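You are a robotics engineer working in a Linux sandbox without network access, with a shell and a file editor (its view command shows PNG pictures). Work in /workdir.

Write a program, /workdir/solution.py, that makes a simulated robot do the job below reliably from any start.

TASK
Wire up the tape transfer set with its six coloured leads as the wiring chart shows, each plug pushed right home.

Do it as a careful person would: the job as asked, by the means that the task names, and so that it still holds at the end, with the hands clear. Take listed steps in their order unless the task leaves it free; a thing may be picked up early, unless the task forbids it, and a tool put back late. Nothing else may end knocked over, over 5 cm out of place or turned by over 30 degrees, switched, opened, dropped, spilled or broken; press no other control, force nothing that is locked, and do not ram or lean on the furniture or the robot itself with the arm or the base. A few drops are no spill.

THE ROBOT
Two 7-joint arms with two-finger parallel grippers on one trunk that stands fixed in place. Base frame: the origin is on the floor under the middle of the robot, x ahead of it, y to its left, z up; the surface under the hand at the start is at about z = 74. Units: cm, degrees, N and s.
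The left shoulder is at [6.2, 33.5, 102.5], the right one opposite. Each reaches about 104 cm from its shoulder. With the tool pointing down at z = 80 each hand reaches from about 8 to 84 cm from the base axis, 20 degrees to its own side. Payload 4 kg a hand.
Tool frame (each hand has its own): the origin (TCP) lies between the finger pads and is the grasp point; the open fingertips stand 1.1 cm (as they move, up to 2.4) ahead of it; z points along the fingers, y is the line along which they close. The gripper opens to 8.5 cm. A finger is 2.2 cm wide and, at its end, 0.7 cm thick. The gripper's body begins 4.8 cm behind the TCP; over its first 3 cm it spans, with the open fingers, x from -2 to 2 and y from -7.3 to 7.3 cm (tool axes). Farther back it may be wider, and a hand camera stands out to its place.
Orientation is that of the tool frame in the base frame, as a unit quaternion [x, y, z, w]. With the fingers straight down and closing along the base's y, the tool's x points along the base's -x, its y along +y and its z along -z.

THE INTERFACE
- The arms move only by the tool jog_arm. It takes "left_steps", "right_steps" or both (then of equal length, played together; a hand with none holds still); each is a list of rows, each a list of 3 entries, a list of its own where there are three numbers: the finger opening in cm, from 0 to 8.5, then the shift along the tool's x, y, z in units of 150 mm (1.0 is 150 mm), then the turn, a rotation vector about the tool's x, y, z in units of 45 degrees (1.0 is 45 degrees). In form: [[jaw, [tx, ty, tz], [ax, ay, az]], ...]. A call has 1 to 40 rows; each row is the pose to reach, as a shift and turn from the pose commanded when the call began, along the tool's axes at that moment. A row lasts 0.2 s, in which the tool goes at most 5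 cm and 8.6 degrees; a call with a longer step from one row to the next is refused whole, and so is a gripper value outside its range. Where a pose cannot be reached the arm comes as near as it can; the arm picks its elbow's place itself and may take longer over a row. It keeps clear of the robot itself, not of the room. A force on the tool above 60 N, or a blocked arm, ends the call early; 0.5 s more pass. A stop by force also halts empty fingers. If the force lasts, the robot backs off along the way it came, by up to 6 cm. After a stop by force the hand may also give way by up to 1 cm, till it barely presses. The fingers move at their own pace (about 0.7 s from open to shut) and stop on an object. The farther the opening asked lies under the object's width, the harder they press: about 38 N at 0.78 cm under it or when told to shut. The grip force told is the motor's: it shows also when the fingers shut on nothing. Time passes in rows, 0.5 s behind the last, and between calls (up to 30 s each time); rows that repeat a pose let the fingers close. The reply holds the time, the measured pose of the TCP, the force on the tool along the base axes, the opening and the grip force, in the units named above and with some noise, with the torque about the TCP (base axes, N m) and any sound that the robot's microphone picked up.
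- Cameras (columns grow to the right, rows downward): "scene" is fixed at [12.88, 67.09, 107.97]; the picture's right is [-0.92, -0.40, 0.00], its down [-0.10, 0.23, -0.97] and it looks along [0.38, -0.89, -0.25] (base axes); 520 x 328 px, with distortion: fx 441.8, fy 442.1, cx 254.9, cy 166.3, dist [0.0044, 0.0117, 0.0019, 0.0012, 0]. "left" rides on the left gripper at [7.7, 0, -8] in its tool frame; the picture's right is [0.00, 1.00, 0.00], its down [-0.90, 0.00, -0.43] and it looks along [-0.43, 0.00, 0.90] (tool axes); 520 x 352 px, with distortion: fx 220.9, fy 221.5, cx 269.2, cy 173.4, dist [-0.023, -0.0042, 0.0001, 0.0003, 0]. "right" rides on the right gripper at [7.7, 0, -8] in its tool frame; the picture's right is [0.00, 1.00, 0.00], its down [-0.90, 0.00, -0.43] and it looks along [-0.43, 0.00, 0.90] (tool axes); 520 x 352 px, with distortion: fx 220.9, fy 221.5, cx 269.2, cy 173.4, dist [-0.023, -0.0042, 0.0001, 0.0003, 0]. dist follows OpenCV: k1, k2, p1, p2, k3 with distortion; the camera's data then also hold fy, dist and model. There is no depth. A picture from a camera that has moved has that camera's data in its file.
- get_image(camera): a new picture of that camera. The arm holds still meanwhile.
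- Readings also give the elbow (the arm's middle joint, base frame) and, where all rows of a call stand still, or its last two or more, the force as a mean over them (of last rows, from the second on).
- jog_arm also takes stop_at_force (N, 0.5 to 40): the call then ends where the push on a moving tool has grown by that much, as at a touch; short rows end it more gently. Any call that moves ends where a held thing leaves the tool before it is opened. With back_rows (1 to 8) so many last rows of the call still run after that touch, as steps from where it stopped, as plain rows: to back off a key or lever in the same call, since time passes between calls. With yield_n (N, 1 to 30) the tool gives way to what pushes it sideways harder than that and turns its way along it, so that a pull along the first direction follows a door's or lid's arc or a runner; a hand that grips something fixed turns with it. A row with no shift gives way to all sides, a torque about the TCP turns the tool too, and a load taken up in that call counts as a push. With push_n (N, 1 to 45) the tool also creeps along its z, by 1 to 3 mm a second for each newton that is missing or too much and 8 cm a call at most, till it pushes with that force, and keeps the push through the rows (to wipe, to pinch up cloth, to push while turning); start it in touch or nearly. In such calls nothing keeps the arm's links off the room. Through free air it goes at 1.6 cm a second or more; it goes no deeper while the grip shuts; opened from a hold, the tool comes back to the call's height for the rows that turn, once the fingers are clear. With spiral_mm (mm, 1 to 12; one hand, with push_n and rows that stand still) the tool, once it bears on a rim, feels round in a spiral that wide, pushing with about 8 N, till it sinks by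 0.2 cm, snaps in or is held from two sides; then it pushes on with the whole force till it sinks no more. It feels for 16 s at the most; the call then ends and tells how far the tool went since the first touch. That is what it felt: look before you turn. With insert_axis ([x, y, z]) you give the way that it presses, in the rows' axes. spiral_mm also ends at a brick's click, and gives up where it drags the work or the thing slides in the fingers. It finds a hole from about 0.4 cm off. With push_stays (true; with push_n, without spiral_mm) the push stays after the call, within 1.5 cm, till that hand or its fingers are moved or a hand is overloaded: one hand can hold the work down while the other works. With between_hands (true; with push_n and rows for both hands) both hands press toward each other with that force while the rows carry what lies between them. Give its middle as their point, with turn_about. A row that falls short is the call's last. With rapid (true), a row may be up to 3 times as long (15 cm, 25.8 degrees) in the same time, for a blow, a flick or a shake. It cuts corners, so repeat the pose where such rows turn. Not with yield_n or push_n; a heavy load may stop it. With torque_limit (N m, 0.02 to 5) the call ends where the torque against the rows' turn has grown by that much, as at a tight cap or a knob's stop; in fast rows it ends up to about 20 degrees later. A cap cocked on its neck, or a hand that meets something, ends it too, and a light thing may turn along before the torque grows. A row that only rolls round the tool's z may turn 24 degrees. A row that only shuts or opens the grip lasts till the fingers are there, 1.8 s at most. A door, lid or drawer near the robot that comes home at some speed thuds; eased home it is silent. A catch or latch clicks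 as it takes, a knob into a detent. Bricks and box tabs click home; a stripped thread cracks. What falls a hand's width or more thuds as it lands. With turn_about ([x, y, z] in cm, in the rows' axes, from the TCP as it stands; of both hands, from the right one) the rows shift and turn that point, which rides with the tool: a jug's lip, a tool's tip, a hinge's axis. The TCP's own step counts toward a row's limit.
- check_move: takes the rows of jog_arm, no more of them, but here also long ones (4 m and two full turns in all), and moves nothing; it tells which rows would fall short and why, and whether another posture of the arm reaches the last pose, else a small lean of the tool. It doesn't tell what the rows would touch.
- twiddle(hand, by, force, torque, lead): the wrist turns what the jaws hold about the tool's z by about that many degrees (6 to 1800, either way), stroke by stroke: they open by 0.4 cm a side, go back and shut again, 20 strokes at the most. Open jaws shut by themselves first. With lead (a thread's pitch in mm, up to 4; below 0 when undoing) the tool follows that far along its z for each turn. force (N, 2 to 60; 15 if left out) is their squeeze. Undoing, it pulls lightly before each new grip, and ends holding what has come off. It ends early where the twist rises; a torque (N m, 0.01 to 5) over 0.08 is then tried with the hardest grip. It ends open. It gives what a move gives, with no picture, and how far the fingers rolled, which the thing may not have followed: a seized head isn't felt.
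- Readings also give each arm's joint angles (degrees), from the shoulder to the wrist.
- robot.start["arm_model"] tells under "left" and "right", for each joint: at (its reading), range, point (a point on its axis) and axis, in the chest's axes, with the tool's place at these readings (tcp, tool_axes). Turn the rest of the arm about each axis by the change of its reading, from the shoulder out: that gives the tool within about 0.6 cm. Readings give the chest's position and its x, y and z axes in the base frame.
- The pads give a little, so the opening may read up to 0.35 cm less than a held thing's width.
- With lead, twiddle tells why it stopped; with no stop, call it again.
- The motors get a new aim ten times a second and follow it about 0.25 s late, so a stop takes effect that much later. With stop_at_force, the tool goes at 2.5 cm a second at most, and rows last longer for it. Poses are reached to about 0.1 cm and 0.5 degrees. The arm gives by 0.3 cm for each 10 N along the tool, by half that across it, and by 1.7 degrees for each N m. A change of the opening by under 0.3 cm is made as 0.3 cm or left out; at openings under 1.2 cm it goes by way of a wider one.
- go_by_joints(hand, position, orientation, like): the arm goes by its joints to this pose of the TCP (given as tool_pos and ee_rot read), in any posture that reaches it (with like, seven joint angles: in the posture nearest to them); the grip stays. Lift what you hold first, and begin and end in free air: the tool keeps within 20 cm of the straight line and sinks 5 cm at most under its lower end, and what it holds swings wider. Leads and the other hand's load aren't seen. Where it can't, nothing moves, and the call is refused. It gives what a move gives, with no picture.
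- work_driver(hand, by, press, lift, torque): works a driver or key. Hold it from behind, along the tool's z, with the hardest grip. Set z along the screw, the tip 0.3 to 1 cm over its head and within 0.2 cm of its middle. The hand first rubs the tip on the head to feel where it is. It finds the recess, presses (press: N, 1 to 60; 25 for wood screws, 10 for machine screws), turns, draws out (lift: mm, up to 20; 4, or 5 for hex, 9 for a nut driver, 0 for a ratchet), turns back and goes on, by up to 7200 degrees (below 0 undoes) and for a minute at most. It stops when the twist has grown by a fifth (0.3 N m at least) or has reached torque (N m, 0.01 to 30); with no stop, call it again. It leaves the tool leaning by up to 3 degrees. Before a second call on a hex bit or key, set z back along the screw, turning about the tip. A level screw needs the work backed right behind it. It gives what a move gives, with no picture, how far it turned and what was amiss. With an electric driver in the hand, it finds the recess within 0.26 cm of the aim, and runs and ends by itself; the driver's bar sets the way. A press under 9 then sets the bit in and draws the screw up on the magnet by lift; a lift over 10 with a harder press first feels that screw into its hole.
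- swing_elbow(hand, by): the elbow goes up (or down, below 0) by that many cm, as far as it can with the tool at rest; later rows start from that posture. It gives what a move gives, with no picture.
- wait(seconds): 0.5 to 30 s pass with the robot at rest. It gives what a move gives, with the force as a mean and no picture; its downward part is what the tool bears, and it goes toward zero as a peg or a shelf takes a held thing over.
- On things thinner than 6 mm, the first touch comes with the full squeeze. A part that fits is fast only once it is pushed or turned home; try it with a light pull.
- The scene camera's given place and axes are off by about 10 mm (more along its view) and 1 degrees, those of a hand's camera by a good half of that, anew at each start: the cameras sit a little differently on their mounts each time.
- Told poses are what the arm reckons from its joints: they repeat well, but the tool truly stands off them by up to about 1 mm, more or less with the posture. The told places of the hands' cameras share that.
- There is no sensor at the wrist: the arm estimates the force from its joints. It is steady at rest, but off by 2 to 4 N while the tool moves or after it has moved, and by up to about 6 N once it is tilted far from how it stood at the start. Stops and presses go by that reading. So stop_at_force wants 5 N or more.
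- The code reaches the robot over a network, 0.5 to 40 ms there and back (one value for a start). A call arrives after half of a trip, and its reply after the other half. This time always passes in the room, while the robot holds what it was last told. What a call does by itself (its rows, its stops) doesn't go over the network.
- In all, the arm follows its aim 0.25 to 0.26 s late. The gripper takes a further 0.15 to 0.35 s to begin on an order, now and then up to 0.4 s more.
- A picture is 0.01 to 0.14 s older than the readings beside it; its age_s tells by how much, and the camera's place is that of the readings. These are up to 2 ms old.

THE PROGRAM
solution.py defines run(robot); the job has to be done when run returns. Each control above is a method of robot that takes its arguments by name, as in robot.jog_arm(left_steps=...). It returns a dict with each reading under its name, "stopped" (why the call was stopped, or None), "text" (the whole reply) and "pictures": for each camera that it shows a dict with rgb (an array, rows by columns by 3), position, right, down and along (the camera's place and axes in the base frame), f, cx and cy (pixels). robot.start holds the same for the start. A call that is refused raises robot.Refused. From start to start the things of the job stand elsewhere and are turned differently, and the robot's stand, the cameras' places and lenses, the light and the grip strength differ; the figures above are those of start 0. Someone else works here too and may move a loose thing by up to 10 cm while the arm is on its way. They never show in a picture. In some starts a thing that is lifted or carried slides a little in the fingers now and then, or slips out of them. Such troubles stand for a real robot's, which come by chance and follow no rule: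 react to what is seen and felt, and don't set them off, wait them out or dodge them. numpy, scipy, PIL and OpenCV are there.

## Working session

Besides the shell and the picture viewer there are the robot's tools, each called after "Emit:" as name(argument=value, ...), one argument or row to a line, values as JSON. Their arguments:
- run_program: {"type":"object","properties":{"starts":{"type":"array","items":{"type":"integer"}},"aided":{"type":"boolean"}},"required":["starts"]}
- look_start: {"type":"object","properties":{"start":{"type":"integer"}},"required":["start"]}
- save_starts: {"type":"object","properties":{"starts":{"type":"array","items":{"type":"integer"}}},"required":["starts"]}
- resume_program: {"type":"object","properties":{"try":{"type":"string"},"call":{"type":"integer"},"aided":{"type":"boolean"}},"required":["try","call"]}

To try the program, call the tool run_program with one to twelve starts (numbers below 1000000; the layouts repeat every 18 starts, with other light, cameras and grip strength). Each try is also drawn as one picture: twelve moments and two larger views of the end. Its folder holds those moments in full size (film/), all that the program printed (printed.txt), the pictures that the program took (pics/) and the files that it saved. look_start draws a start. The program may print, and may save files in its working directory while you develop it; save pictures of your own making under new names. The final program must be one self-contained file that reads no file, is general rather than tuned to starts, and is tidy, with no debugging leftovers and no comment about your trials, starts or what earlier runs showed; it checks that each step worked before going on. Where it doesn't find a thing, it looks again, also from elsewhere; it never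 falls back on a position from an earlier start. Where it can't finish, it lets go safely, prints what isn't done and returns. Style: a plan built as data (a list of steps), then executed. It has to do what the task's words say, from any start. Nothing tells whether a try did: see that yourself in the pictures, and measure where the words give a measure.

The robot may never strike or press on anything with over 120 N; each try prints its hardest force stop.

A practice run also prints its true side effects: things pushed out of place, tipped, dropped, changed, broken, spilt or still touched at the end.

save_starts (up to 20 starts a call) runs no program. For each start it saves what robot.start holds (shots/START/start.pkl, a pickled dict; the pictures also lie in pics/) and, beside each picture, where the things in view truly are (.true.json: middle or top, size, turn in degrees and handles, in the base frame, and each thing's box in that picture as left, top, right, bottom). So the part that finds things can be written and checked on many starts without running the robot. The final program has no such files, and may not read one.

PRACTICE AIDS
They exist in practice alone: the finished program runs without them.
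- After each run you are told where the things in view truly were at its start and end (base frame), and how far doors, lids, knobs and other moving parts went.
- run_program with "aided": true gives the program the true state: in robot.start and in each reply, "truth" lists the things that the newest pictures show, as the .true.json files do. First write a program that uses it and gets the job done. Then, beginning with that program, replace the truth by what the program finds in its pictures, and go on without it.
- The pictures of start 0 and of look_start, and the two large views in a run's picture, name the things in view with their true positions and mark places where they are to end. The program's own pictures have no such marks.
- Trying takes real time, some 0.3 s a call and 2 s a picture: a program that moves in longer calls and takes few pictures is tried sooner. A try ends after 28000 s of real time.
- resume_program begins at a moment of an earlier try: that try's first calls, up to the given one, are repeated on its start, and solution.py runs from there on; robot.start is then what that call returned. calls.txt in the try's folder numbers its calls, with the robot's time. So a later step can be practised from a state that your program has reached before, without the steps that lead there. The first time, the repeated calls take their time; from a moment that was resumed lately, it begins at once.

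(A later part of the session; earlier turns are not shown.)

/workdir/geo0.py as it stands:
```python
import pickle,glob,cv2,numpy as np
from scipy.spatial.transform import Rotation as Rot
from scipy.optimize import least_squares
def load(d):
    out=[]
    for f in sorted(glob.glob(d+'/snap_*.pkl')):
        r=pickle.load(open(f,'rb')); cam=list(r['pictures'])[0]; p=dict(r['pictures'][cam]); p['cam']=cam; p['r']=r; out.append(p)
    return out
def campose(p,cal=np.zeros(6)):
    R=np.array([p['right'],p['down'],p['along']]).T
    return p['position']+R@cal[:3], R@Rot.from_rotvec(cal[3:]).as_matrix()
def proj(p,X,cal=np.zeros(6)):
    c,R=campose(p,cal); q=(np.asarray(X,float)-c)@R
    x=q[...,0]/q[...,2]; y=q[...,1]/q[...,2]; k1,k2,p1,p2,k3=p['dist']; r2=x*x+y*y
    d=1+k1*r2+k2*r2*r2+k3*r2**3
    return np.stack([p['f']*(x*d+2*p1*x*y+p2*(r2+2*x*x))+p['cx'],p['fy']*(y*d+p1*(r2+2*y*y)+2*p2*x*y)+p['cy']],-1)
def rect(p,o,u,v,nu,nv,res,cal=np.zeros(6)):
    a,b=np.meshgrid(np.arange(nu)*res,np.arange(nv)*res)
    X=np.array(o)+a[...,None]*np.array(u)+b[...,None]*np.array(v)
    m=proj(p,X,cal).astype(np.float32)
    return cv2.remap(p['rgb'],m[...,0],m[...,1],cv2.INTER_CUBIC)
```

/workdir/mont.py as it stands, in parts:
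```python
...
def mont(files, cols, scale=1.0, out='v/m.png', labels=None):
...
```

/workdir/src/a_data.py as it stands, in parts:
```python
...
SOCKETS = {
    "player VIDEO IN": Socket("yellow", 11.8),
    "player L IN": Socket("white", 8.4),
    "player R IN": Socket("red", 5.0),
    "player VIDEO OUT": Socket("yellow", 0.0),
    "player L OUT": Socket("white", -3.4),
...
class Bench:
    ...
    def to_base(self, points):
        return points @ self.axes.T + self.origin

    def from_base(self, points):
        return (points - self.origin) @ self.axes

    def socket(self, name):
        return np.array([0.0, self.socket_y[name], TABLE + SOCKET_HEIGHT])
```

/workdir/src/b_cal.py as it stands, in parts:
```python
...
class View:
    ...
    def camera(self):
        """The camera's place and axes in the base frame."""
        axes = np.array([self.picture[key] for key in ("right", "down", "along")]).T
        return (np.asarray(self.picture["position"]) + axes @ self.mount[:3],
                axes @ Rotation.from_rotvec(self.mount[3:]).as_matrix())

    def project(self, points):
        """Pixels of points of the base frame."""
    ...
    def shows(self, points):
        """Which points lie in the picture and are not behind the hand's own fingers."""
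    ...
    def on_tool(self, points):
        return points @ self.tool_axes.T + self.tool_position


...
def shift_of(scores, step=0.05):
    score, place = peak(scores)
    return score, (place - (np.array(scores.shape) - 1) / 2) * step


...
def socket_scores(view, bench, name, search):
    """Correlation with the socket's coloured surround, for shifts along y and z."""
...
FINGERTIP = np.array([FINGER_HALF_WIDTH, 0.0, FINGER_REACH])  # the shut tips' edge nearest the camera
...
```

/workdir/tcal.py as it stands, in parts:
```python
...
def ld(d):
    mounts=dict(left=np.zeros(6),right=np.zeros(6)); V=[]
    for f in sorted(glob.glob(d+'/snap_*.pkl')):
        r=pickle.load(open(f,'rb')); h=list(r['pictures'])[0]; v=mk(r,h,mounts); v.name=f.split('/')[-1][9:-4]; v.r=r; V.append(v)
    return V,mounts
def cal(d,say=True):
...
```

```bash
cd /workdir && cat lib1.py && cat e2.py && cat e3.py && cat tcal.py
```

```text
import numpy as np, pickle, time, cv2
from scipy.spatial.transform import Rotation as Rot
np.set_printoptions(precision=2,suppress=True,linewidth=220)
def frame(yaw,pitch,roll=0):
    return Rot.from_euler('ZXY',[yaw,roll,-pitch],degrees=True).as_matrix()@np.diag([-1.,1,-1])
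def angles(R):
    y,r,p=Rot.from_matrix(R@np.diag([-1.,1,-1])).as_euler('ZXY',degrees=True); return y,-p,r
def campose(p,cal=np.zeros(6)):
    R=np.array([p['right'],p['down'],p['along']]).T
    return p['position']+R@cal[:3], R@Rot.from_rotvec(cal[3:]).as_matrix()
def proj(p,X,cal=np.zeros(6)):
    c,R=campose(p,cal); q=(np.asarray(X,float)-c)@R
    x=q[...,0]/q[...,2]; y=q[...,1]/q[...,2]; k1,k2,p1,p2,k3=p['dist']; r2=x*x+y*y
    d=1+k1*r2+k2*r2*r2+k3*r2**3
    return np.stack([p['f']*(x*d+2*p1*x*y+p2*(r2+2*x*x))+p['cx'],p['fy']*(y*d+p1*(r2+2*y*y)+2*p2*x*y)+p['cy']],-1)
Y=dict(iV=11.8,iL=8.4,iR=5,oV=0,oL=-3.4,oR=-6.8,cV=-12.6,cL=-16,cR=-19.4,cP=-23.6,cS=-27.6,cD=-31.3,mP=-40.5,mS=-45.5,dD=-56)
col=dict(V='y',L='w',R='r',S='g',D='b',P=None)
def maps(rgb):
    a=cv2.GaussianBlur(rgb.astype(np.float32),(0,0),0.7); r,g,b=a.transpose(2,0,1); s=a.sum(2)/3+25
    m=dict(y=(np.minimum(r,g)-b)/s,r=(r-np.maximum(g,b)*1.3)/s,g=(g-np.maximum(r,b))/s*1.5,b=(b-np.maximum(r,g))/s)
    l=a.min(2); m['w']=(l-cv2.GaussianBlur(l,(0,0),3))/s*2
    return {k:np.clip(v,0,0.6) for k,v in m.items()}
def find(p):
    M=maps(p['rgb']); xs=np.arange(40,82,.25); ys=np.arange(-75,55,.25)
    X=np.stack(np.broadcast_arrays(xs[:,None],ys[None],78.),-1); uv=proj(p,X).astype(np.float32)
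    c,R=campose(p); q=(X-c)@R; ok=(np.hypot(q[...,0],q[...,1])<1.6*q[...,2])
    G={k:cv2.remap(m,uv[...,0],uv[...,1],cv2.INTER_LINEAR)*ok for k,m in M.items()}
    G={k:g-np.maximum(np.roll(g,7,1),np.roll(g,-7,1)) for k,g in G.items()}
    best=None
    for yaw in np.arange(-6,6.1,1):
        S=0
        for n,y in Y.items():
            if col[n[1]]: S=S+np.roll(G[col[n[1]]],(round(y*np.sin(np.radians(yaw))*4),-round(y*4)),(0,1))
        i,j=np.unravel_index(S.argmax(),S.shape)
        if best is None or S[i,j]>best[0]: best=(round(float(S[i,j]),2),float(xs[i]),float(ys[j]),float(yaw))
    return best
class Bot:
    def __init__(s,robot):
        s.r=robot; s.last=robot.start; s.n=0; s.log=[]; s.watch=None; s.truth={}
        s.jaw={h:min(8.5,s.last[h+'_width']) for h in('left','right')}
        s.cmd={}
        for h in('left','right'): s.sync(h)
    def sync(s,h,near=0):
        p,R=s.pose(h); a=np.array(angles(R)); a[0]=near+(a[0]-near+180)%360-180; s.cmd[h]=np.r_[p,a]
    def pose(s,h):
        return np.array(s.last[h+'_tool_pos']),Rot.from_quat(s.last[h+'_ee_rot']).as_matrix()
    def path(s,h,ways,step,turn):
        out=[]; c=s.cmd[h]
        for w in ways:
            w=np.r_[w,np.zeros(6-len(w))]; d=w-c
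            n=max(1,int(np.ceil(max(np.linalg.norm(d[:3])/step,np.linalg.norm(d[3:])/turn))))
            out+=[c+d*k/n for k in range(1,n+1)]; c=w
        return out
    def rows(s,h,P):
        c=s.cmd[h]; R0=frame(*c[3:])
        return [[s.jaw[h],list(R0.T@(w[:3]-c[:3])/15),list(Rot.from_matrix(R0.T@frame(*w[3:])).as_rotvec(degrees=True)/45)] for w in P]
    def check(s,h,*ways):
        return s.r.check_move(**{h+'_steps':s.rows(h,s.path(h,ways,15,25))})
    def move(s,h,*ways,jaw=None,step=4.5,turn=8.0,hold=1,say=True,**kw):
        if jaw is not None: s.jaw[h]=jaw
        P=s.path(h,ways or [s.cmd[h]],step,turn); P+=[P[-1]]*hold; t=time.time()
        while P:
            n=1
            while n<min(40,len(P)) and np.abs(P[n][3:]-s.cmd[h][3:]).sum()<170: n+=1
            s.last=s.r.jog_arm(**{h+'_steps':s.rows(h,P[:n])},**kw); s.cmd[h]=w=P[n-1]; P=P[n:]
            q,Q=s.pose(h); far=np.linalg.norm(q-w[:3])>1 and np.linalg.norm(s.last[h+'_force'])<7 or Rot.from_matrix(Q@frame(*w[3:]).T).magnitude()>.1
            s.short=far
            if s.last['stopped'] or 'push_n' in kw or far: s.sync(h,w[3]); break
        q,Q=s.pose(h)
        s.log.append((h,w,{k:v for k,v in s.last.items() if k!='pictures'}))
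        ex=[l for l in s.last['text'].split('\n') if not l.startswith(('left','right','chest','time_s'))]
        tr=[(t['centre'],t.get('yaw'),t.get('tilt')) for t in s.last.get('truth',[]) if t['name']==s.watch]
        tr=sorted(tr,key=lambda t:np.linalg.norm(t[0]-q))[:1]
        if say: print(h[0],w,'err',q-w[:3],np.degrees(Rot.from_matrix(Q@frame(*w[3:]).T).as_rotvec()).round(1),'F',s.last[h+'_force'],'w',s.last[h+'_width'],'q',np.round(s.last[h+'_joint angles']).astype(int),tr,ex,'t',s.last['time_s'],'rt %.1f'%(time.time()-t))
        return s.last
    def snap(s,cam,name='x'):
        r=dict(s.last,**s.r.get_image(camera=cam)); s.last=r
        pickle.dump(r,open(f'snap_{s.n:03d}_{name}.pkl','wb')); s.n+=1
        return r['pictures'][cam]

def plugs(tr,c):
    out=[(np.array(t['centre']),t['yaw']+90) for t in tr if t['name']==c+' plug']
    if len(out)<2:
        L=[t for t in tr if t['name']==c+' lead'][0]
        e=sorted({tuple(x) for x in L['corners']},key=lambda x:-x[1]); e=np.array(e); d=e[0]-e[-1]; d/=np.linalg.norm(d); a=np.degrees(np.arctan2(d[1],d[0]))
        out=[(e[0]+2.1*d,a),(e[-1]-2.1*d,a-180)]
    return sorted(out,key=lambda x:-x[0][1])
W=dict(yellow=1.2,red=1.2,white=1.2,green=1.0,blue=1.65,grey=2.0)
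def home(b,h,w):
    sg=1 if h=='left' else -1
    az=np.degrees(np.arctan2(w[1]-33*sg,w[0]-6))
    like=[-az*sg,15,0,90,0,75,180-sg*(w[3]-az)]
    b.last=b.r.go_by_joints(hand=h,position=list(w[:3]),orientation=list(Rot.from_matrix(frame(*w[3:])).as_quat()),like=like); b.cmd[h]=np.r_[w,np.zeros(6-len(w))]
    print('home',h,like,b.last[h+'_joint angles'],b.last['time_s'])
import os,sys
import os,sys
def plugs(tr,c):
    out=[(np.array(t['centre']),t['yaw']+90) for t in tr if t['name']==c+' plug']
    if not out:
        L=[t for t in tr if t['name']==c+' lead'][0]
        e=sorted({tuple(x) for x in L['corners']},key=lambda x:-x[1]); e=np.array(e); d=e[0]-e[-1]; d/=np.linalg.norm(d); a=np.degrees(np.arctan2(d[1],d[0]))
        out=[(e[0]+2.1*d,a),(e[-1]-2.1*d,a-180)]
    return sorted(out,key=lambda x:-x[0][1])
W=dict(yellow=1.2,red=1.2,white=1.2,green=1.0,blue=1.65,grey=2.0)
def grasp(b,h,c,yaw,col,th=18):
    u=np.array([np.cos(np.radians(yaw)),np.sin(np.radians(yaw)),0]); R=frame(yaw,th)
    tip=c-0.3*u; tip[2]=74.08+1.1*np.sin(np.radians(th)); p=tip-2.4*R[:,2]
    b.move(h,[*(p+[0,0,5]),yaw,th],jaw=W[col]+1.2); b.move(h,[*p,yaw,th],step=1.5,hold=2); b.move(h,jaw=0,hold=3)
    q,Q=b.pose(h); b.move(h,[*(p+[0,0,6]),yaw,th],step=2)
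    return Q.T@(c-q)
def push(b,h,R,F0,lim=26,n=16,dx=0.25):
    F=F0*0
    for k in range(n):
        c=b.cmd[h].copy(); p,Q=b.pose(h)
        c[0]+=dx; c[1:3]+=0.03*F[1:]
        c[3:]=angles(Rot.from_rotvec(0.7*Rot.from_matrix(R@Q.T).as_rotvec()).as_matrix()@frame(*c[3:]))
        r=b.move(h,c,hold=2); F=np.array(r[h+'_force'])-F0*[1,0,0]
        if 'snap' in r['text']: return True
        if F[0]<-lim: break
    return False
def run(robot):
    sys.stdout=open('out.txt','w')
    k=int(os.getcwd().split('start')[-1])//18
    b=Bot(robot); h='left'; col,sock=[('yellow','oV'),('green','cS'),('blue','cD'),('grey','cP')][k%4]; b.watch=col+' plug'
    b.move('right',[40,-55,105,0,0])
    c,yaw=plugs(robot.start['truth'],col)[0]; th=18
    loc=grasp(b,h,c,yaw,col,th)
    S=np.array([51.62,8.06+Y[sock],78.0]); R=frame(0,th); half=2.55 if col=='green' else 2.3
    T=S-[half,0,0]-R@loc
    b.move(h,[*(T+[-5,0,3]),0,th]); b.snap(h)
    b.move(h,[*(T+[-.4,0,0]),0,th],step=1.5); b.snap(h)
    if k<4:
        for dy,dz in [(0,0),(.1,0),(-.1,0),(0,.1),(0,-.1),(.2,0),(-.2,0),(0,.2),(0,-.2),(.3,0),(-.3,0),(0,.3),(0,-.3),(.4,0),(-.4,0),(0,.4),(0,-.4)]:
            b.move(h,[*(T+[-.4,dy,dz]),0,th],step=.5,say=False); F0=np.array(b.last[h+'_force'])
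            b.move(h,[*(T+[.5,dy,dz]),0,th],step=.25,hold=2,say=False)
            print('poke',dy,dz,b.pose(h)[0]-T,np.array(b.last[h+'_force'])-F0,[(t['centre'],t['tilt']) for t in b.last['truth'] if t['name']==b.watch and t['centre'][2]>77])
            b.move(h,[*(T+[-.4,dy,dz]),0,th],step=.5,hold=0,say=False)
        tests=[(0,0)]
    else: tests=[(5,0),(-5,0),(10,0),(-10,0),(0,6),(0,0)]
    for dp,dyaw in tests:
        print('TEST',dp,dyaw)
        R2=frame(dyaw,th+dp); T2=S-R2@(loc+R.T@[half,0,0])
        b.move(h,[*(T2+[-.4,0,0]),dyaw,th+dp],step=.5,turn=3,hold=2); F0=np.array(b.last[h+'_force'])
        b.move(h,[*(T2+[.2,0,0]),dyaw,th+dp],step=.3,hold=2)
        print('HOME',push(b,h,R2,F0))
        b.move(h,[*(T2+[-2,0,0]),dyaw,th+dp],step=.3,hold=2)
    sys.stdout.close(); sys.stdout=sys.__stdout__
def run(robot):
    sys.stdout=open('out.txt','w')
    b=Bot(robot); st=robot.start
    sc,px,oy,_=max(find(st['pictures'][c]) for c in('left','right')); print(sc,px,oy)
    park=dict(left=[px-8,oy+10,104,20,-20,-15],right=[px-8,oy-54,104,-25,-20,15])
    for h in (('left','right') if b.cmd['left'][1]<oy+10 or True else ()):
        home(b,h,park[h])
    tr=[]
    for h in('left','right'):
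        b.snap(h,'park'); tr+=b.last['truth']
    T={}
    for t in st['truth']+tr: T[(t['name'],tuple(np.round(t['centre'])))]=t
    tr=list(T.values()); pickle.dump(tr,open('truth.pkl','wb'))
    for h,sg in(('left',1),('right',-1)):
        y0=oy-6 if sg>0 else oy-42
        for x,z in((px-6,104),(px-2,94),(px-16,92)):
            b.move(h,[x,y0,z,10*sg,-18],jaw=8.5); b.snap(h,'over')
        b.move(h,[px-24,y0,84,10*sg,5]); b.snap(h,'fing')
        for j in(3.5,0): b.move(h,jaw=j,hold=5); b.snap(h,'fing')
        V=[(0,0,25,7,83),(-4,25,10,9,86),(-14,0,25,7,83),(-16,-20,35,10,84),(-28,0,25,7,83)] if sg>0 else [(-50,0,25,8,83),(-44,-25,10,10,86),(-30,0,25,7,83),(-26,20,30,9,84),(-16,0,25,7,83)]
        for y,yaw,th,d,z in V:
            b.move(h,[px-d,oy+y,z,yaw,th],jaw=8.5); b.snap(h,'sock')
        b.move(h,[px-15,y0,96,60*sg,5],jaw=3)
        for col in('grey','yellow','blue','red','green','white'):
            P=plugs(tr,col); c,yaw=P[0] if sg>0 else P[-1]
            yaw=(yaw-90*sg+180)%360-180+90*sg; th=10
            u=np.array([np.cos(np.radians(yaw)),np.sin(np.radians(yaw)),0]); R=frame(yaw,th)
            tip=c-0.3*u; tip[2]=74.0+1.1*np.sin(np.radians(th)); p=tip-2.4*R[:,2]; d=px-c[0]
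            back=max(0,8.5-d)
            b.move(h,[*(p+[-back,0,13]+2*u),yaw,0],jaw=W[col]+1.0)
            if b.short: print('SHORT',col); b.move(h,[px-15,y0,96,60*sg,5]); continue
            b.snap(h,'mid_'+col)
            if d>7.5:
                b.move(h,[*(p+[0,0,3]),yaw,th])
                if b.short: print('SHORT',col); b.move(h,[px-15,y0,96,60*sg,5]); continue
                b.snap(h,'low_'+col)
                b.move(h,[*(p+[0,0,-.3]),yaw,th],step=1,hold=3); print('TOUCH',h,col,c,b.pose(h)[0]-p,b.last[h+'_force'])
                b.move(h,[*(p+[0,0,9]),yaw,th],hold=0)
        b.move(h,[px-15,y0,100,60*sg,0],park[h],jaw=8.5)
    sys.stdout.close(); sys.stdout=sys.__stdout__
import sys,glob,pickle,time
exec(open('src/a_data.py').read()+open('src/b_cal.py').read())
np.set_printoptions(precision=2,suppress=True,linewidth=200)
def mk(r,h,mounts):
    return View(r['pictures'][h],h,(np.array(r[h+'_tool_pos']),Rotation.from_quat(r[h+'_ee_rot']).as_matrix()),r[h+'_width'],mounts[h])
def ld(d):
    mounts=dict(left=np.zeros(6),right=np.zeros(6)); V=[]
    for f in sorted(glob.glob(d+'/snap_*.pkl')):
        r=pickle.load(open(f,'rb')); h=list(r['pictures'])[0]; v=mk(r,h,mounts); v.name=f.split('/')[-1][9:-4]; v.r=r; V.append(v)
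    return V,mounts
def cal(d,say=True):
    V,mounts=ld(d)
    rows=[find_row(v) for v in V if v.name=='over']
    bench=Bench(*max(rows)[1:])
    tips=[(v,find_fingertip(v)) for v in V if v.name=='fing' and v.opening<.5]
    S=[v for v in V if v.name=='sock']
    for search in(2.0,.6,.4):
        t=time.time(); s=[(v,find_sockets(v,bench,search)) for v in S]
        m=adjust(bench,mounts,s,tips)
        if say: print([len(p) for v,p in s],round(m,3),bench.origin,round(bench.yaw,3),'%.1f'%(time.time()-t))
    if say:
        print(np.array(rows).ravel())
        for h in mounts: print(h,mounts[h][:3],np.degrees(mounts[h][3:]))
        print(np.array(list(bench.socket_y.values()))-bench.socket_y['player VIDEO OUT'])
        for v,p in tips: print('tip',v.project(v.on_tool(FINGERTIP))-p)
    return V,bench
if __name__=='__main__':
    for d in sys.argv[1:]: cal(d)
```

```bash
cd /workdir && cat mont.py view1.py sh.py && ls runs runs/011_start38 && ls shots/0 shots/0/pics && cat shots/0/pics/*scene.true.json | head -c 2500
```

```text
import sys, cv2, numpy as np
def mont(files, cols, scale=1.0, out='v/m.png', labels=None):
    ims=[cv2.imread(f) if isinstance(f,str) else f for f in files]
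    ims=[cv2.resize(i,None,fx=scale,fy=scale,interpolation=cv2.INTER_CUBIC if scale>1 else cv2.INTER_AREA) for i in ims]
    h=max(i.shape[0] for i in ims); w=max(i.shape[1] for i in ims)
    rows=(len(ims)+cols-1)//cols
    M=np.zeros((rows*h,cols*w,3),np.uint8)
    for k,i in enumerate(ims):
        i=i.copy()
        lab=labels[k] if labels else (files[k][-28:] if isinstance(files[k],str) else str(k))
        cv2.putText(i,lab,(3,12),0,0.42,(0,255,255),1)
        M[k//cols*h:k//cols*h+i.shape[0],k%cols*w:k%cols*w+i.shape[1]]=i
    cv2.imwrite(out,M)
if __name__=='__main__':
    mont(sys.argv[4:],int(sys.argv[2]),float(sys.argv[3]),sys.argv[1])
from geo0 import *
from lib1 import plugs
from mont import mont
import sys
def ld(d):
    out=[]
    for f in sorted(glob.glob(d+'/snap_*.pkl')):
        r=pickle.load(open(f,'rb')); cam=list(r['pictures'])[0]; p=dict(r['pictures'][cam]); p['cam']=cam; p['r']=r; p['name']=f.split('/')[-1][9:-4]; out.append(p)
    return out
if __name__=='__main__':
  ims=[];lab=[]
  for d in sys.argv[2:]:
    tr=pickle.load(open(d+'/truth.pkl','rb'))
    for p in ld(d):
        if p['name'].startswith(sys.argv[1]):
            col=p['name'][4:]; P=plugs(tr,col); c,yaw=P[0] if p['cam']=='left' else P[-1]
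            u=np.array([np.cos(np.radians(yaw)),np.sin(np.radians(yaw)),0]); v=np.array([u[1],-u[0],0])
            im=rect(p,c+4.5*u-4*v,v,-u,130,200,1/16.25)
            ims.append(im[...,::-1].copy()); lab.append(col)
  mont(ims,12,1,'v/m.png',lab)
import sys,re
for f in sys.argv[1:]:
    print('==',f)
    on=False
    for l in open(f):
        if l.startswith('TEST'): on=True
        if not on: continue
        m=re.match(r'. \[(.*?)\] err \[(.*?)\] \[(.*?)\] F (\[.*?\]) w (\S+) q \[.*?\] (\[.*\]) t ',l)
        if m:
            w=[float(x) for x in m[1].split()]; e=[float(x) for x in m[2].split()]
            print('  %.2f %.2f %.2f'%tuple(w[i]+e[i] for i in range(3)),m[4].replace(' ',''),m[6].replace(' ','').replace('[]','').replace('heard:',''))
        else: print(l.strip())
runs:
002_start0
003_start0
004_start0
005_start0
006_start0
007_start0
009_start0
009_start12
009_start9
010_start0
010_start108
010_start126
010_start18
010_start36
010_start54
010_start72
010_start90
011_start38
011_start46
011_start48

runs/011_start38:
calls.txt
film
film.png
out.txt
pics
printed.txt
snap_000_park.pkl
snap_001_park.pkl
snap_002_over.pkl
snap_003_over.pkl
snap_004_over.pkl
snap_005_fing.pkl
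snap_006_fing.pkl
snap_007_fing.pkl
snap_008_sock.pkl
snap_009_sock.pkl
snap_010_sock.pkl
snap_011_sock.pkl
snap_012_sock.pkl
snap_013_mid_grey.pkl
snap_014_mid_yellow.pkl
snap_015_mid_blue.pkl
snap_016_low_blue.pkl
snap_017_mid_red.pkl
snap_018_low_red.pkl
snap_019_mid_green.pkl
snap_020_low_green.pkl
snap_021_mid_white.pkl
snap_022_low_white.pkl
snap_023_over.pkl
snap_024_over.pkl
snap_025_over.pkl
snap_026_fing.pkl
snap_027_fing.pkl
snap_028_fing.pkl
snap_029_sock.pkl
snap_030_sock.pkl
snap_031_sock.pkl
snap_032_sock.pkl
snap_033_sock.pkl
snap_034_mid_grey.pkl
snap_035_mid_yellow.pkl
snap_036_low_yellow.pkl
snap_037_mid_blue.pkl
snap_038_low_blue.pkl
snap_039_mid_red.pkl
snap_040_low_red.pkl
snap_041_mid_green.pkl
snap_042_low_green.pkl
snap_043_mid_white.pkl
snap_044_low_white.pkl
solution.py
truth.pkl
shots/0:
pics
start.pkl

shots/0/pics:
000_left.json
000_left.png
000_left.true.json
000_right.json
000_right.png
000_right.true.json
000_scene.json
000_scene.png
000_scene.true.json
{"time_s": 0.0, "things": [{"name": "yellow lead", "centre": [42.8, -9.7, 74.4], "corners": [[39.5, 12.0, 74.6], [46.0, -31.5, 74.6], [46.0, -31.5, 74.6], [39.5, 12.0, 74.6]], "top_z": 74.6, "box": [234, 185, 287, 267]}, {"name": "yellow plug", "centre": [39.1, 14.1, 74.6], "size": [1.2, 1.2, 4.7], "yaw": 8.0, "tilt": 90, "foot_top_z": [73.9, 75.3], "box": [221, 266, 234, 283]}, {"name": "yellow plug", "centre": [46.4, -33.6, 74.6], "size": [1.2, 1.2, 4.7], "yaw": -171.0, "tilt": 90, "foot_top_z": [73.9, 75.3], "box": [284, 179, 291, 187]}, {"name": "white lead", "centre": [21.2, -18.5, 74.3], "corners": [[20.4, 3.5, 74.6], [21.8, -40.5, 74.6], [21.8, -40.5, 74.6], [20.4, 3.5, 74.6]], "top_z": 74.6, "box": [366, 187, 393, 268]}, {"name": "white plug", "centre": [20.3, 5.6, 74.6], "size": [1.2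, 1.2, 4.7], "yaw": 2.0, "tilt": 90, "foot_top_z": [73.9, 75.3], "box": [358, 266, 369, 282]}, {"name": "white plug", "centre": [21.9, -42.6, 74.6], "size": [1.2, 1.2, 4.7], "yaw": -178.0, "tilt": 90, "foot_top_z": [73.9, 75.3], "box": [390, 181, 395, 189]}, {"name": "red lead", "centre": [30.6, -13.1, 74.3], "corners": [[27.2, 8.7, 74.6], [33.7, -34.8, 74.6], [33.7, -34.8, 74.6], [27.2, 8.7, 74.6]], "top_z": 74.6, "box": [315, 187, 340, 273]}, {"name": "red plug", "centre": [26.9, 10.8, 74.6], "size": [1.2, 1.2, 4.7], "yaw": 9.0, "tilt": 90, "foot_top_z": [74.0, 75.2], "box": [307, 272, 318, 290]}, {"name": "red plug", "centre": [34.0, -37.0, 74.6], "size": [1.2, 1.2, 4.7], "yaw": -171.0, "tilt": 90, "foot_top_z": [74.0, 75.2], "box": [336, 181, 342, 189]}, {"name": "grey lead", "centre": [42.6, -19.6, 74.3], "corners": [[41.0, -41.5, 74.5], [41.0, -41.5, 74.5], [44.2, 2.4, 74.5], [44.2, 2.4, 74.5]], "top_z": 74.5, "box": [233, 177, 317, 239]}, {"name": "grey plug", "centre": [44.4, 4.5, 74.5], "size": [2.0, 1.1, 4.6], "yaw": -4.0, "tilt": 90, "foot_top_z": [74.0, 75.1], "box": [216, 237, 235, 250]}, {"name": "grey plug", "centre": [40.9, -43.6, 74.5], "size": [2.0, 1.1, 4.6], "yaw": 176.0, "tilt": 90, "foot_top_z": [74.0, 75.1], "box": [314, 172, 325, 179]}, {"name": "green lead", "centre": [31.0, -32.4, 74.2], "corners": [[27.8, -10.7, 74.5], [33.2, -54.3, 74.5], [33.2, -54.3, 74.5], [27.8, -10.7, 74.5]], "top_z": 74.5, "box": [338, 169, 357, 226]}, {"name": "green plug", "centre": [27.2, -8.4, 74.5], "size": [1.0, 1.0, 5.1], "yaw": 15.0, "tilt": 90, "foot_top_z": [74.0, 75.0], "box": [338, 226, 344, 239]}, {"name": "green plug", "centre": [33.4, -56.7, 74.5], "size
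```

View /workdir/start0/pics/000_left.png

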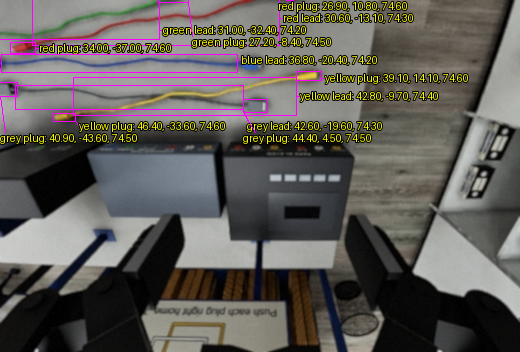

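```bash
cd /workdir && cat > t2.py <<'EOF'
from tcal import *
from mont import mont
ims=[];lab=[]
for d in ['runs/011_start38','runs/011_start46','runs/011_start48']:
    V,m=ld(d)
    for v in V:
        if v.name=='over': ims.append(v.rgb[...,::-1].astype(np.uint8)); lab.append(d[-2:]+v.hand)
mont([ims[i] for i in (0,1,2,3,4,5,12,13,14,15,16,17)],3,1,'v/m.png')
EOF
python t2.py
```

```text
(no output)
```

View /workdir/v/m.png

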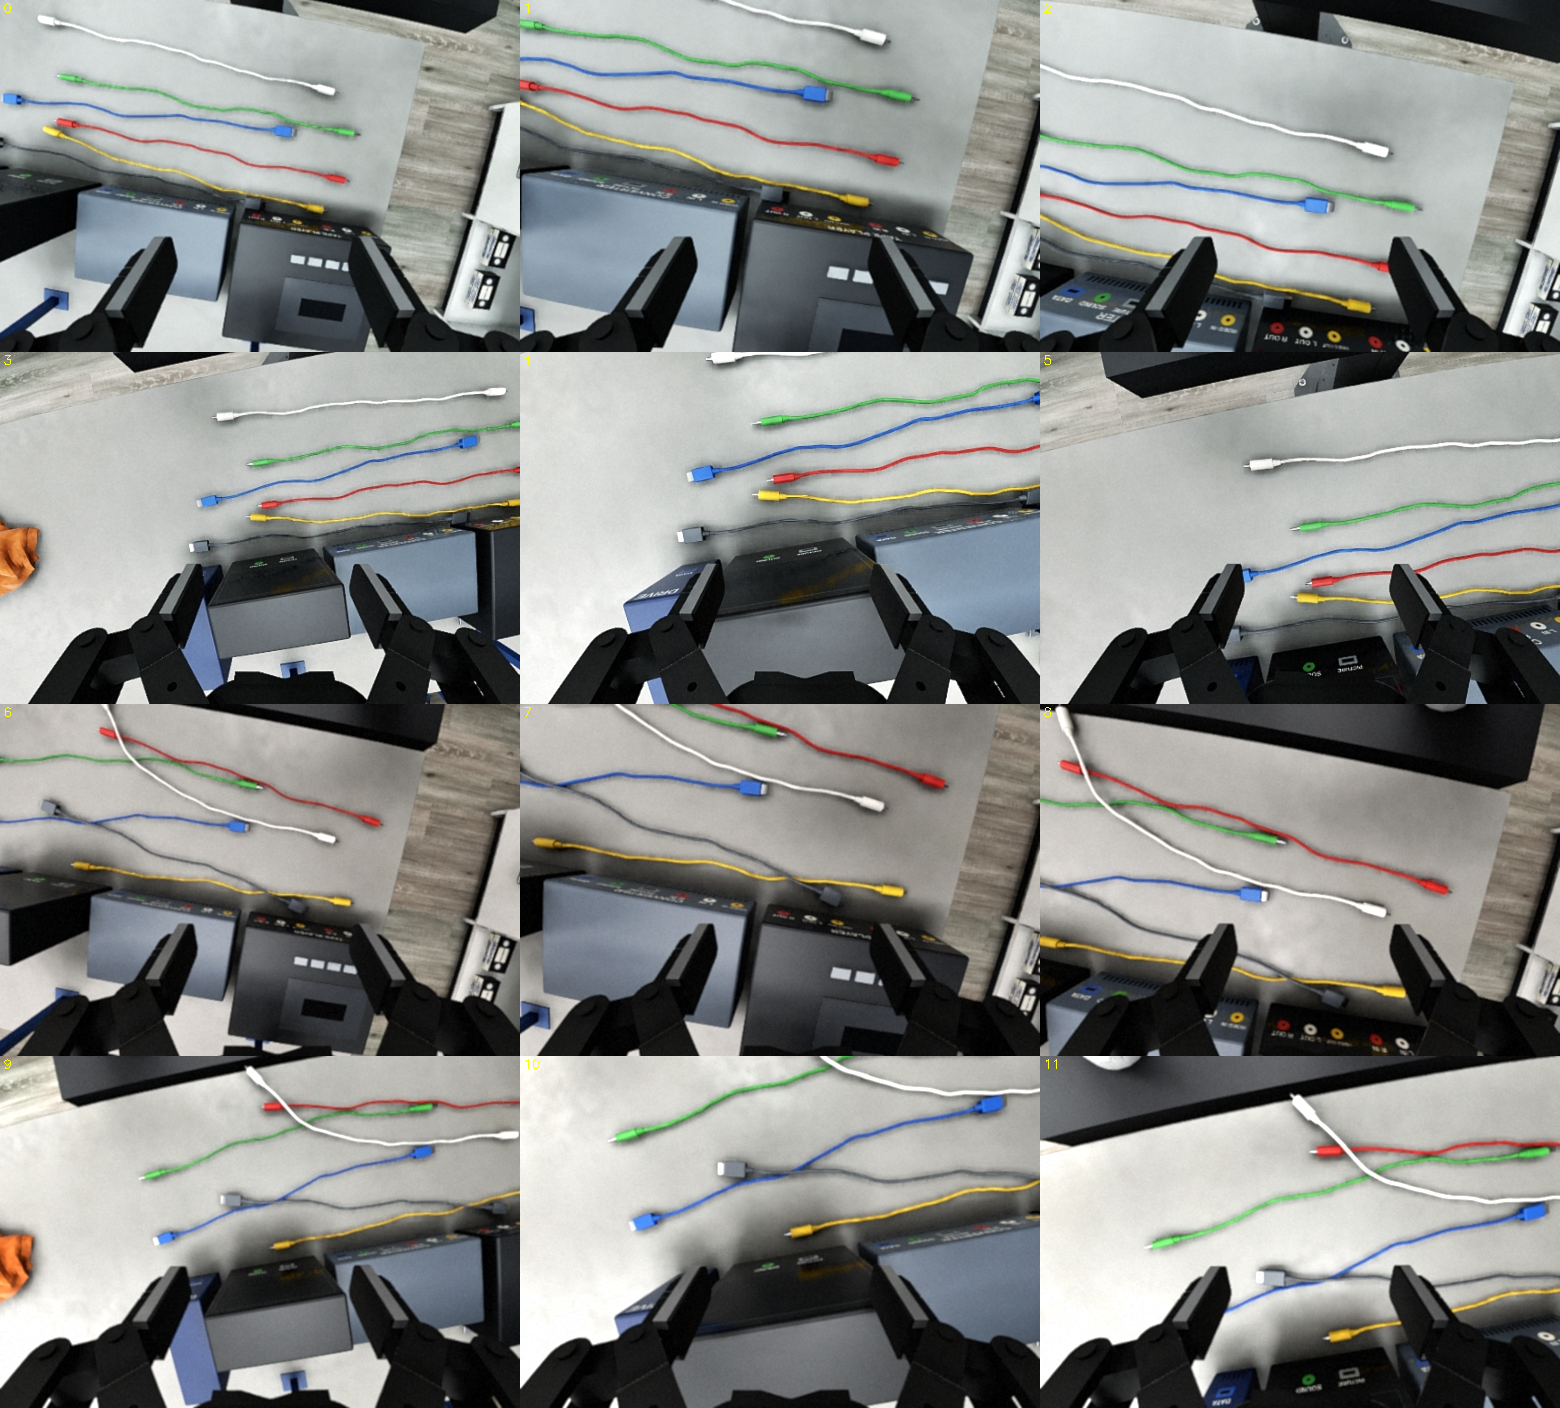

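```bash
cd /workdir && python - <<'EOF'
import pickle,numpy as np
np.set_printoptions(precision=1,suppress=True,linewidth=200)
for s in range(18):
    r=pickle.load(open(f'shots/{s}/start.pkl','rb'))
    print(s,np.array(r['pictures']['scene']['position']),np.array(r['left_tool_pos']),np.array(r['right_tool_pos']),r['left_joint angles'][-1],r['right_joint angles'][-1])
print([j['range'] for j in r['arm_model']['left']['joints']] if 'joints' in r['arm_model']['left'] else r['arm_model']['left'])
print(r.keys())
EOF
grep -n "" runs/011_start38/out.txt | grep -i -E "home|short|touch" | cut -c1-170 | head -24
```

```text
0 [ 12.9  67.1 108. ] [ 45.5   6.8 109.8] [ 48.5 -39.8 105.4] 141.6 -152.5
1 [ 22.8 -65.6 159.3] [ 51.1  18.5 102.8] [ 40.6 -21.8 109.9] 147.5 141.4
2 [ 21.4 -76.8 140.1] [ 52.1  25.2 101.6] [ 40.2 -22.3 110.5] 144.8 142.7
3 [ 32.9 -82.9 141.3] [ 45.2  30.1 110.8] [ 44.6 -11.  108.5] 168.3 140.7
4 [ 26.4  54.4 150.7] [ 44.6  11.  109. ] [ 45.9 -29.  106.2] 143.8 140.1
5 [  4.9 -98.7 123.9] [ 45.4   7.6 103.6] [ 51.8 -43.2 106.7] 140.7 -145.8
6 [ 21.6 -80.2 136.7] [ 44.   13.1 104.6] [ 48.1 -25.2 108.2] 142.7 144.3
7 [ 32.4 -75.  147.8] [ 49.6  22.2 101.1] [ 43.6 -14.8 106.6] 133.6 142.0
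8 [  5.3 -88.8 129.1] [ 45.1   8.8 107.2] [ 46.4 -28.3 104.9] 141.7 135.4
9 [ 18.2 -96.  110.9] [ 44.4  11.9 104.8] [ 42.9 -33.4 111.1] 141.2 143.2
10 [  3.4 -82.7 127.8] [ 43.8  14.  109.9] [ 43.4 -15.3 111. ] 146.3 145.2
11 [ -19.3 -124.5  208.2] [ 45.5   6.1 111.7] [ 50.8 -46.3 102.3] 140.9 -141.6
12 [ 32.9 -68.3 147.2] [ 47.4  38.8 103. ] [ 37.5  -3.4 102. ] -158.1 134.3
13 [ -2.4 -88.2 107.2] [ 43.4  15.2 107.7] [ 39.  -24.4 111.2] 144.6 134.7
14 [ 10.9 -68.  124.9] [ 43.5  32.6 110.1] [ 45.3  -7.8 110.2] -156.7 141.4
15 [  2.9 -78.8 109.4] [ 47.3  26.9 105.1] [ 45.   -9.2 105. ] 155.9 141.9
16 [  3.4  78.7 106.3] [ 44.6  31.1 104.1] [ 37.5  -2.1 109.7] 144.5 136.0
17 [ -0.9 -92.8 110.1] [ 53.8   7.6 104.4] [ 49.8 -35.4 105.1] 142.1 -151.0
{'at': [14.93, 35.29, -26.41, 60.99, 14.91, 86.77, 142.13], 'range': [[-175.0, 175.0], [-126.0, 126.0], [-175.0, 175.0], [2.0, 145.0], [-175.0, 175.0], [-117.0, 117.0], [-175.0, 175.0]], 'point': [[6.0, 33.0, -12.84], [6.14, 33.52, 0.0], [18.05, 31.0, 17.17], [29.42, 27.38, 34.51], [45.48, 14.11, 33.49], [53.81, 7.61, 32.89], [53.8, 7.6, 16.15]], 'axis': [[0.0, 0.0, -1.0], [0.2577, 0.9662, 0.0], [0.5582, -0.1489, 0.8163], [0.5817, 0.7718, -0.257], [0.7882, -0.6129, -0.0566], [0.6138, 0.7894, -0.0001], [-0.0002, 0.0001, -1.0]], 'slides': [False, False, False, False, False, False, False], 'tcp': [53.8, 7.6, 1.94], 'tool_axes': [[-1.0, -0.0001, 0.0002], [-0.0001, 1.0, 0.0001], [-0.0002, 0.0001, -1.0]]}
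dict_keys(['stopped', 'text', 'time_s', 'left_tool_pos', 'left_ee_rot', 'left_force', 'left_ft_torque', 'left_width', 'left_gripper_force', 'left_joint angles', 'left_elbow', 'right_tool_pos', 'right_ee_rot', 'right_force', 'right_ft_torque', 'right_width', 'right_gripper_force', 'right_joint angles', 'right_elbow', 'chest position', 'chest axes', 'pictures', 'arm_model'])
2:home left [np.float64(6.7098368077569335), 15, 0, 90, 0, 75, np.float64(153.29016319224306)] [-12.6, 28.4, -10.0, 75.7, -14.4, 91.8, 167.5] 2.6
3:home right [np.float64(-4.037710620977124), 15, 0, 90, 0, 75, np.float64(159.03771062097712)] [-28.5, 30.7, -20.8, 73.7, -8.8, 93.0, 167.6] 4.6
21:TOUCH left blue [42.1 13.5 74.4] [-0.01  0.03  0.01] [-0.7, -0.5, 10.1]
26:TOUCH left red [48.6 24.3 74.6] [0.01 0.03 0.03] [-2.4, 0.4, 9.5]
31:TOUCH left green [40.4 24.3 74.5] [0.06 0.01 0.05] [-1.5, 0.8, 10.7]
36:TOUCH left white [34.2 19.3 74.6] [-0.    0.04  0.01] [-0.3, 1.5, 13.7]
55:TOUCH right yellow [ 48.9 -26.4  74.6] [0.33 0.15 0.09] [4.7, -0.8, 5.7]
60:TOUCH right blue [ 44.5 -34.7  74.4] [ 0.   -0.01 -0.03] [1.5, -0.9, 6.5]
65:TOUCH right red [ 47.  -24.   74.6] [ 0.05 -0.03 -0.  ] [0.0, -0.6, 6.7]
70:TOUCH right green [ 39.4 -24.4  74.5] [ 0.05  0.06 -0.  ] [0.7, -0.3, 7.5]
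75:TOUCH right white [ 30.5 -28.9  74.6] [ 0.   -0.04 -0.02] [1.7, -0.6, 8.2]
```

```bash
cd /workdir && cat > t2.py <<'EOF'
from tcal import *
from mont import mont
ims=[];lab=[]
for d in ['runs/011_start38','runs/011_start48']:
    V,b=cal(d,False)
    for v in V:
        if v.name=='sock' and v.hand=='right':
            eye=b.from_base(v.camera()[0])
            print(eye,[(n[:9],round(shift_of(socket_scores(v,b,n,.4))[0],2),bool(v.shows(b.to_base(b.socket(n)+np.array([[0,a,c] for a in(-1.2,1.2) for c in(-.9,.9)]))).all())) for n in list(SOCKETS)[9:] if abs(b.socket_y[n]-eye[1])<25])
            if eye[1]<-28: ims.append(v.rgb[...,::-1].astype(np.uint8))
        if v.name=='fing' and v.opening<.5:
            p=v.project(v.on_tool(FINGERTIP)); x,y=p.round().astype(int)
            im=cv2.resize(v.rgb[y-20:y+39,x-43:x+43,::-1].astype(np.uint8),None,fx=6,fy=6,interpolation=cv2.INTER_CUBIC)
            q=((p-[x-43,y-20]+.5)*6-.5).round().astype(int); cv2.drawMarker(im,tuple(int(a) for a in q),(0,0,255),0,30); 
            if v.hand=='right': ims.append(im)
mont(ims,3,1,'v/m.png')
EOF
python t2.py
```

```text
[-19.32 -50.64  87.6 ] [('converter', np.float32(0.98), False), ('converter', np.float32(0.95), True), ('monitor P', np.float32(0.55), False), ('monitor S', np.float32(0.97), False), ('drive DAT', np.float32(0.78), False)]
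[-19.08 -40.4   93.39] [('converter', np.float32(0.2), False), ('converter', np.float32(0.97), True), ('converter', np.float32(0.92), True), ('monitor P', np.float32(0.82), False), ('monitor S', np.float32(0.99), True), ('drive DAT', np.float32(0.82), False)]
[-18.31 -30.55  87.55] [('converter', np.float32(0.65), False), ('converter', np.float32(0.98), True), ('converter', np.float32(0.96), True), ('monitor P', np.float32(0.96), False), ('monitor S', np.float32(0.98), True)]
[-19.81 -30.56  87.59] [('converter', np.float32(0.84), True), ('converter', np.float32(0.99), False), ('converter', np.float32(0.95), False), ('monitor P', np.float32(0.97), True), ('monitor S', np.float32(0.66), False)]
[-18.23 -16.56  87.51] [('converter', np.float32(0.36), False), ('converter', np.float32(0.98), False), ('converter', np.float32(0.96), True), ('monitor P', np.float32(0.96), True)]
[-18.96 -50.26  87.18] [('converter', np.float32(0.97), False), ('converter', np.float32(0.96), True), ('monitor P', np.float32(0.21), False), ('monitor S', np.float32(0.98), False), ('drive DAT', np.float32(0.86), False)]
[-18.59 -40.45  92.65] [('converter', np.float32(0.16), False), ('converter', np.float32(0.98), False), ('converter', np.float32(0.96), True), ('monitor P', np.float32(0.7), False), ('monitor S', np.float32(0.98), True), ('drive DAT', np.float32(0.89), False)]
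[-17.99 -30.19  87.13] [('converter', np.float32(0.59), False), ('converter', np.float32(0.98), True), ('converter', np.float32(0.97), True), ('monitor P', np.float32(0.64), False), ('monitor S', np.float32(0.97), True)]
[-19.7  -29.92  87.14] [('converter', np.float32(0.88), True), ('converter', np.float32(0.99), True), ('converter', np.float32(0.97), False), ('monitor P', np.float32(0.97), True), ('monitor S', np.float32(0.66), False)]
[-17.93 -16.22  87.07] [('converter', np.float32(0.37), False), ('converter', np.float32(0.98), False), ('converter', np.float32(0.97), True), ('monitor P', np.float32(0.9), False)]
```

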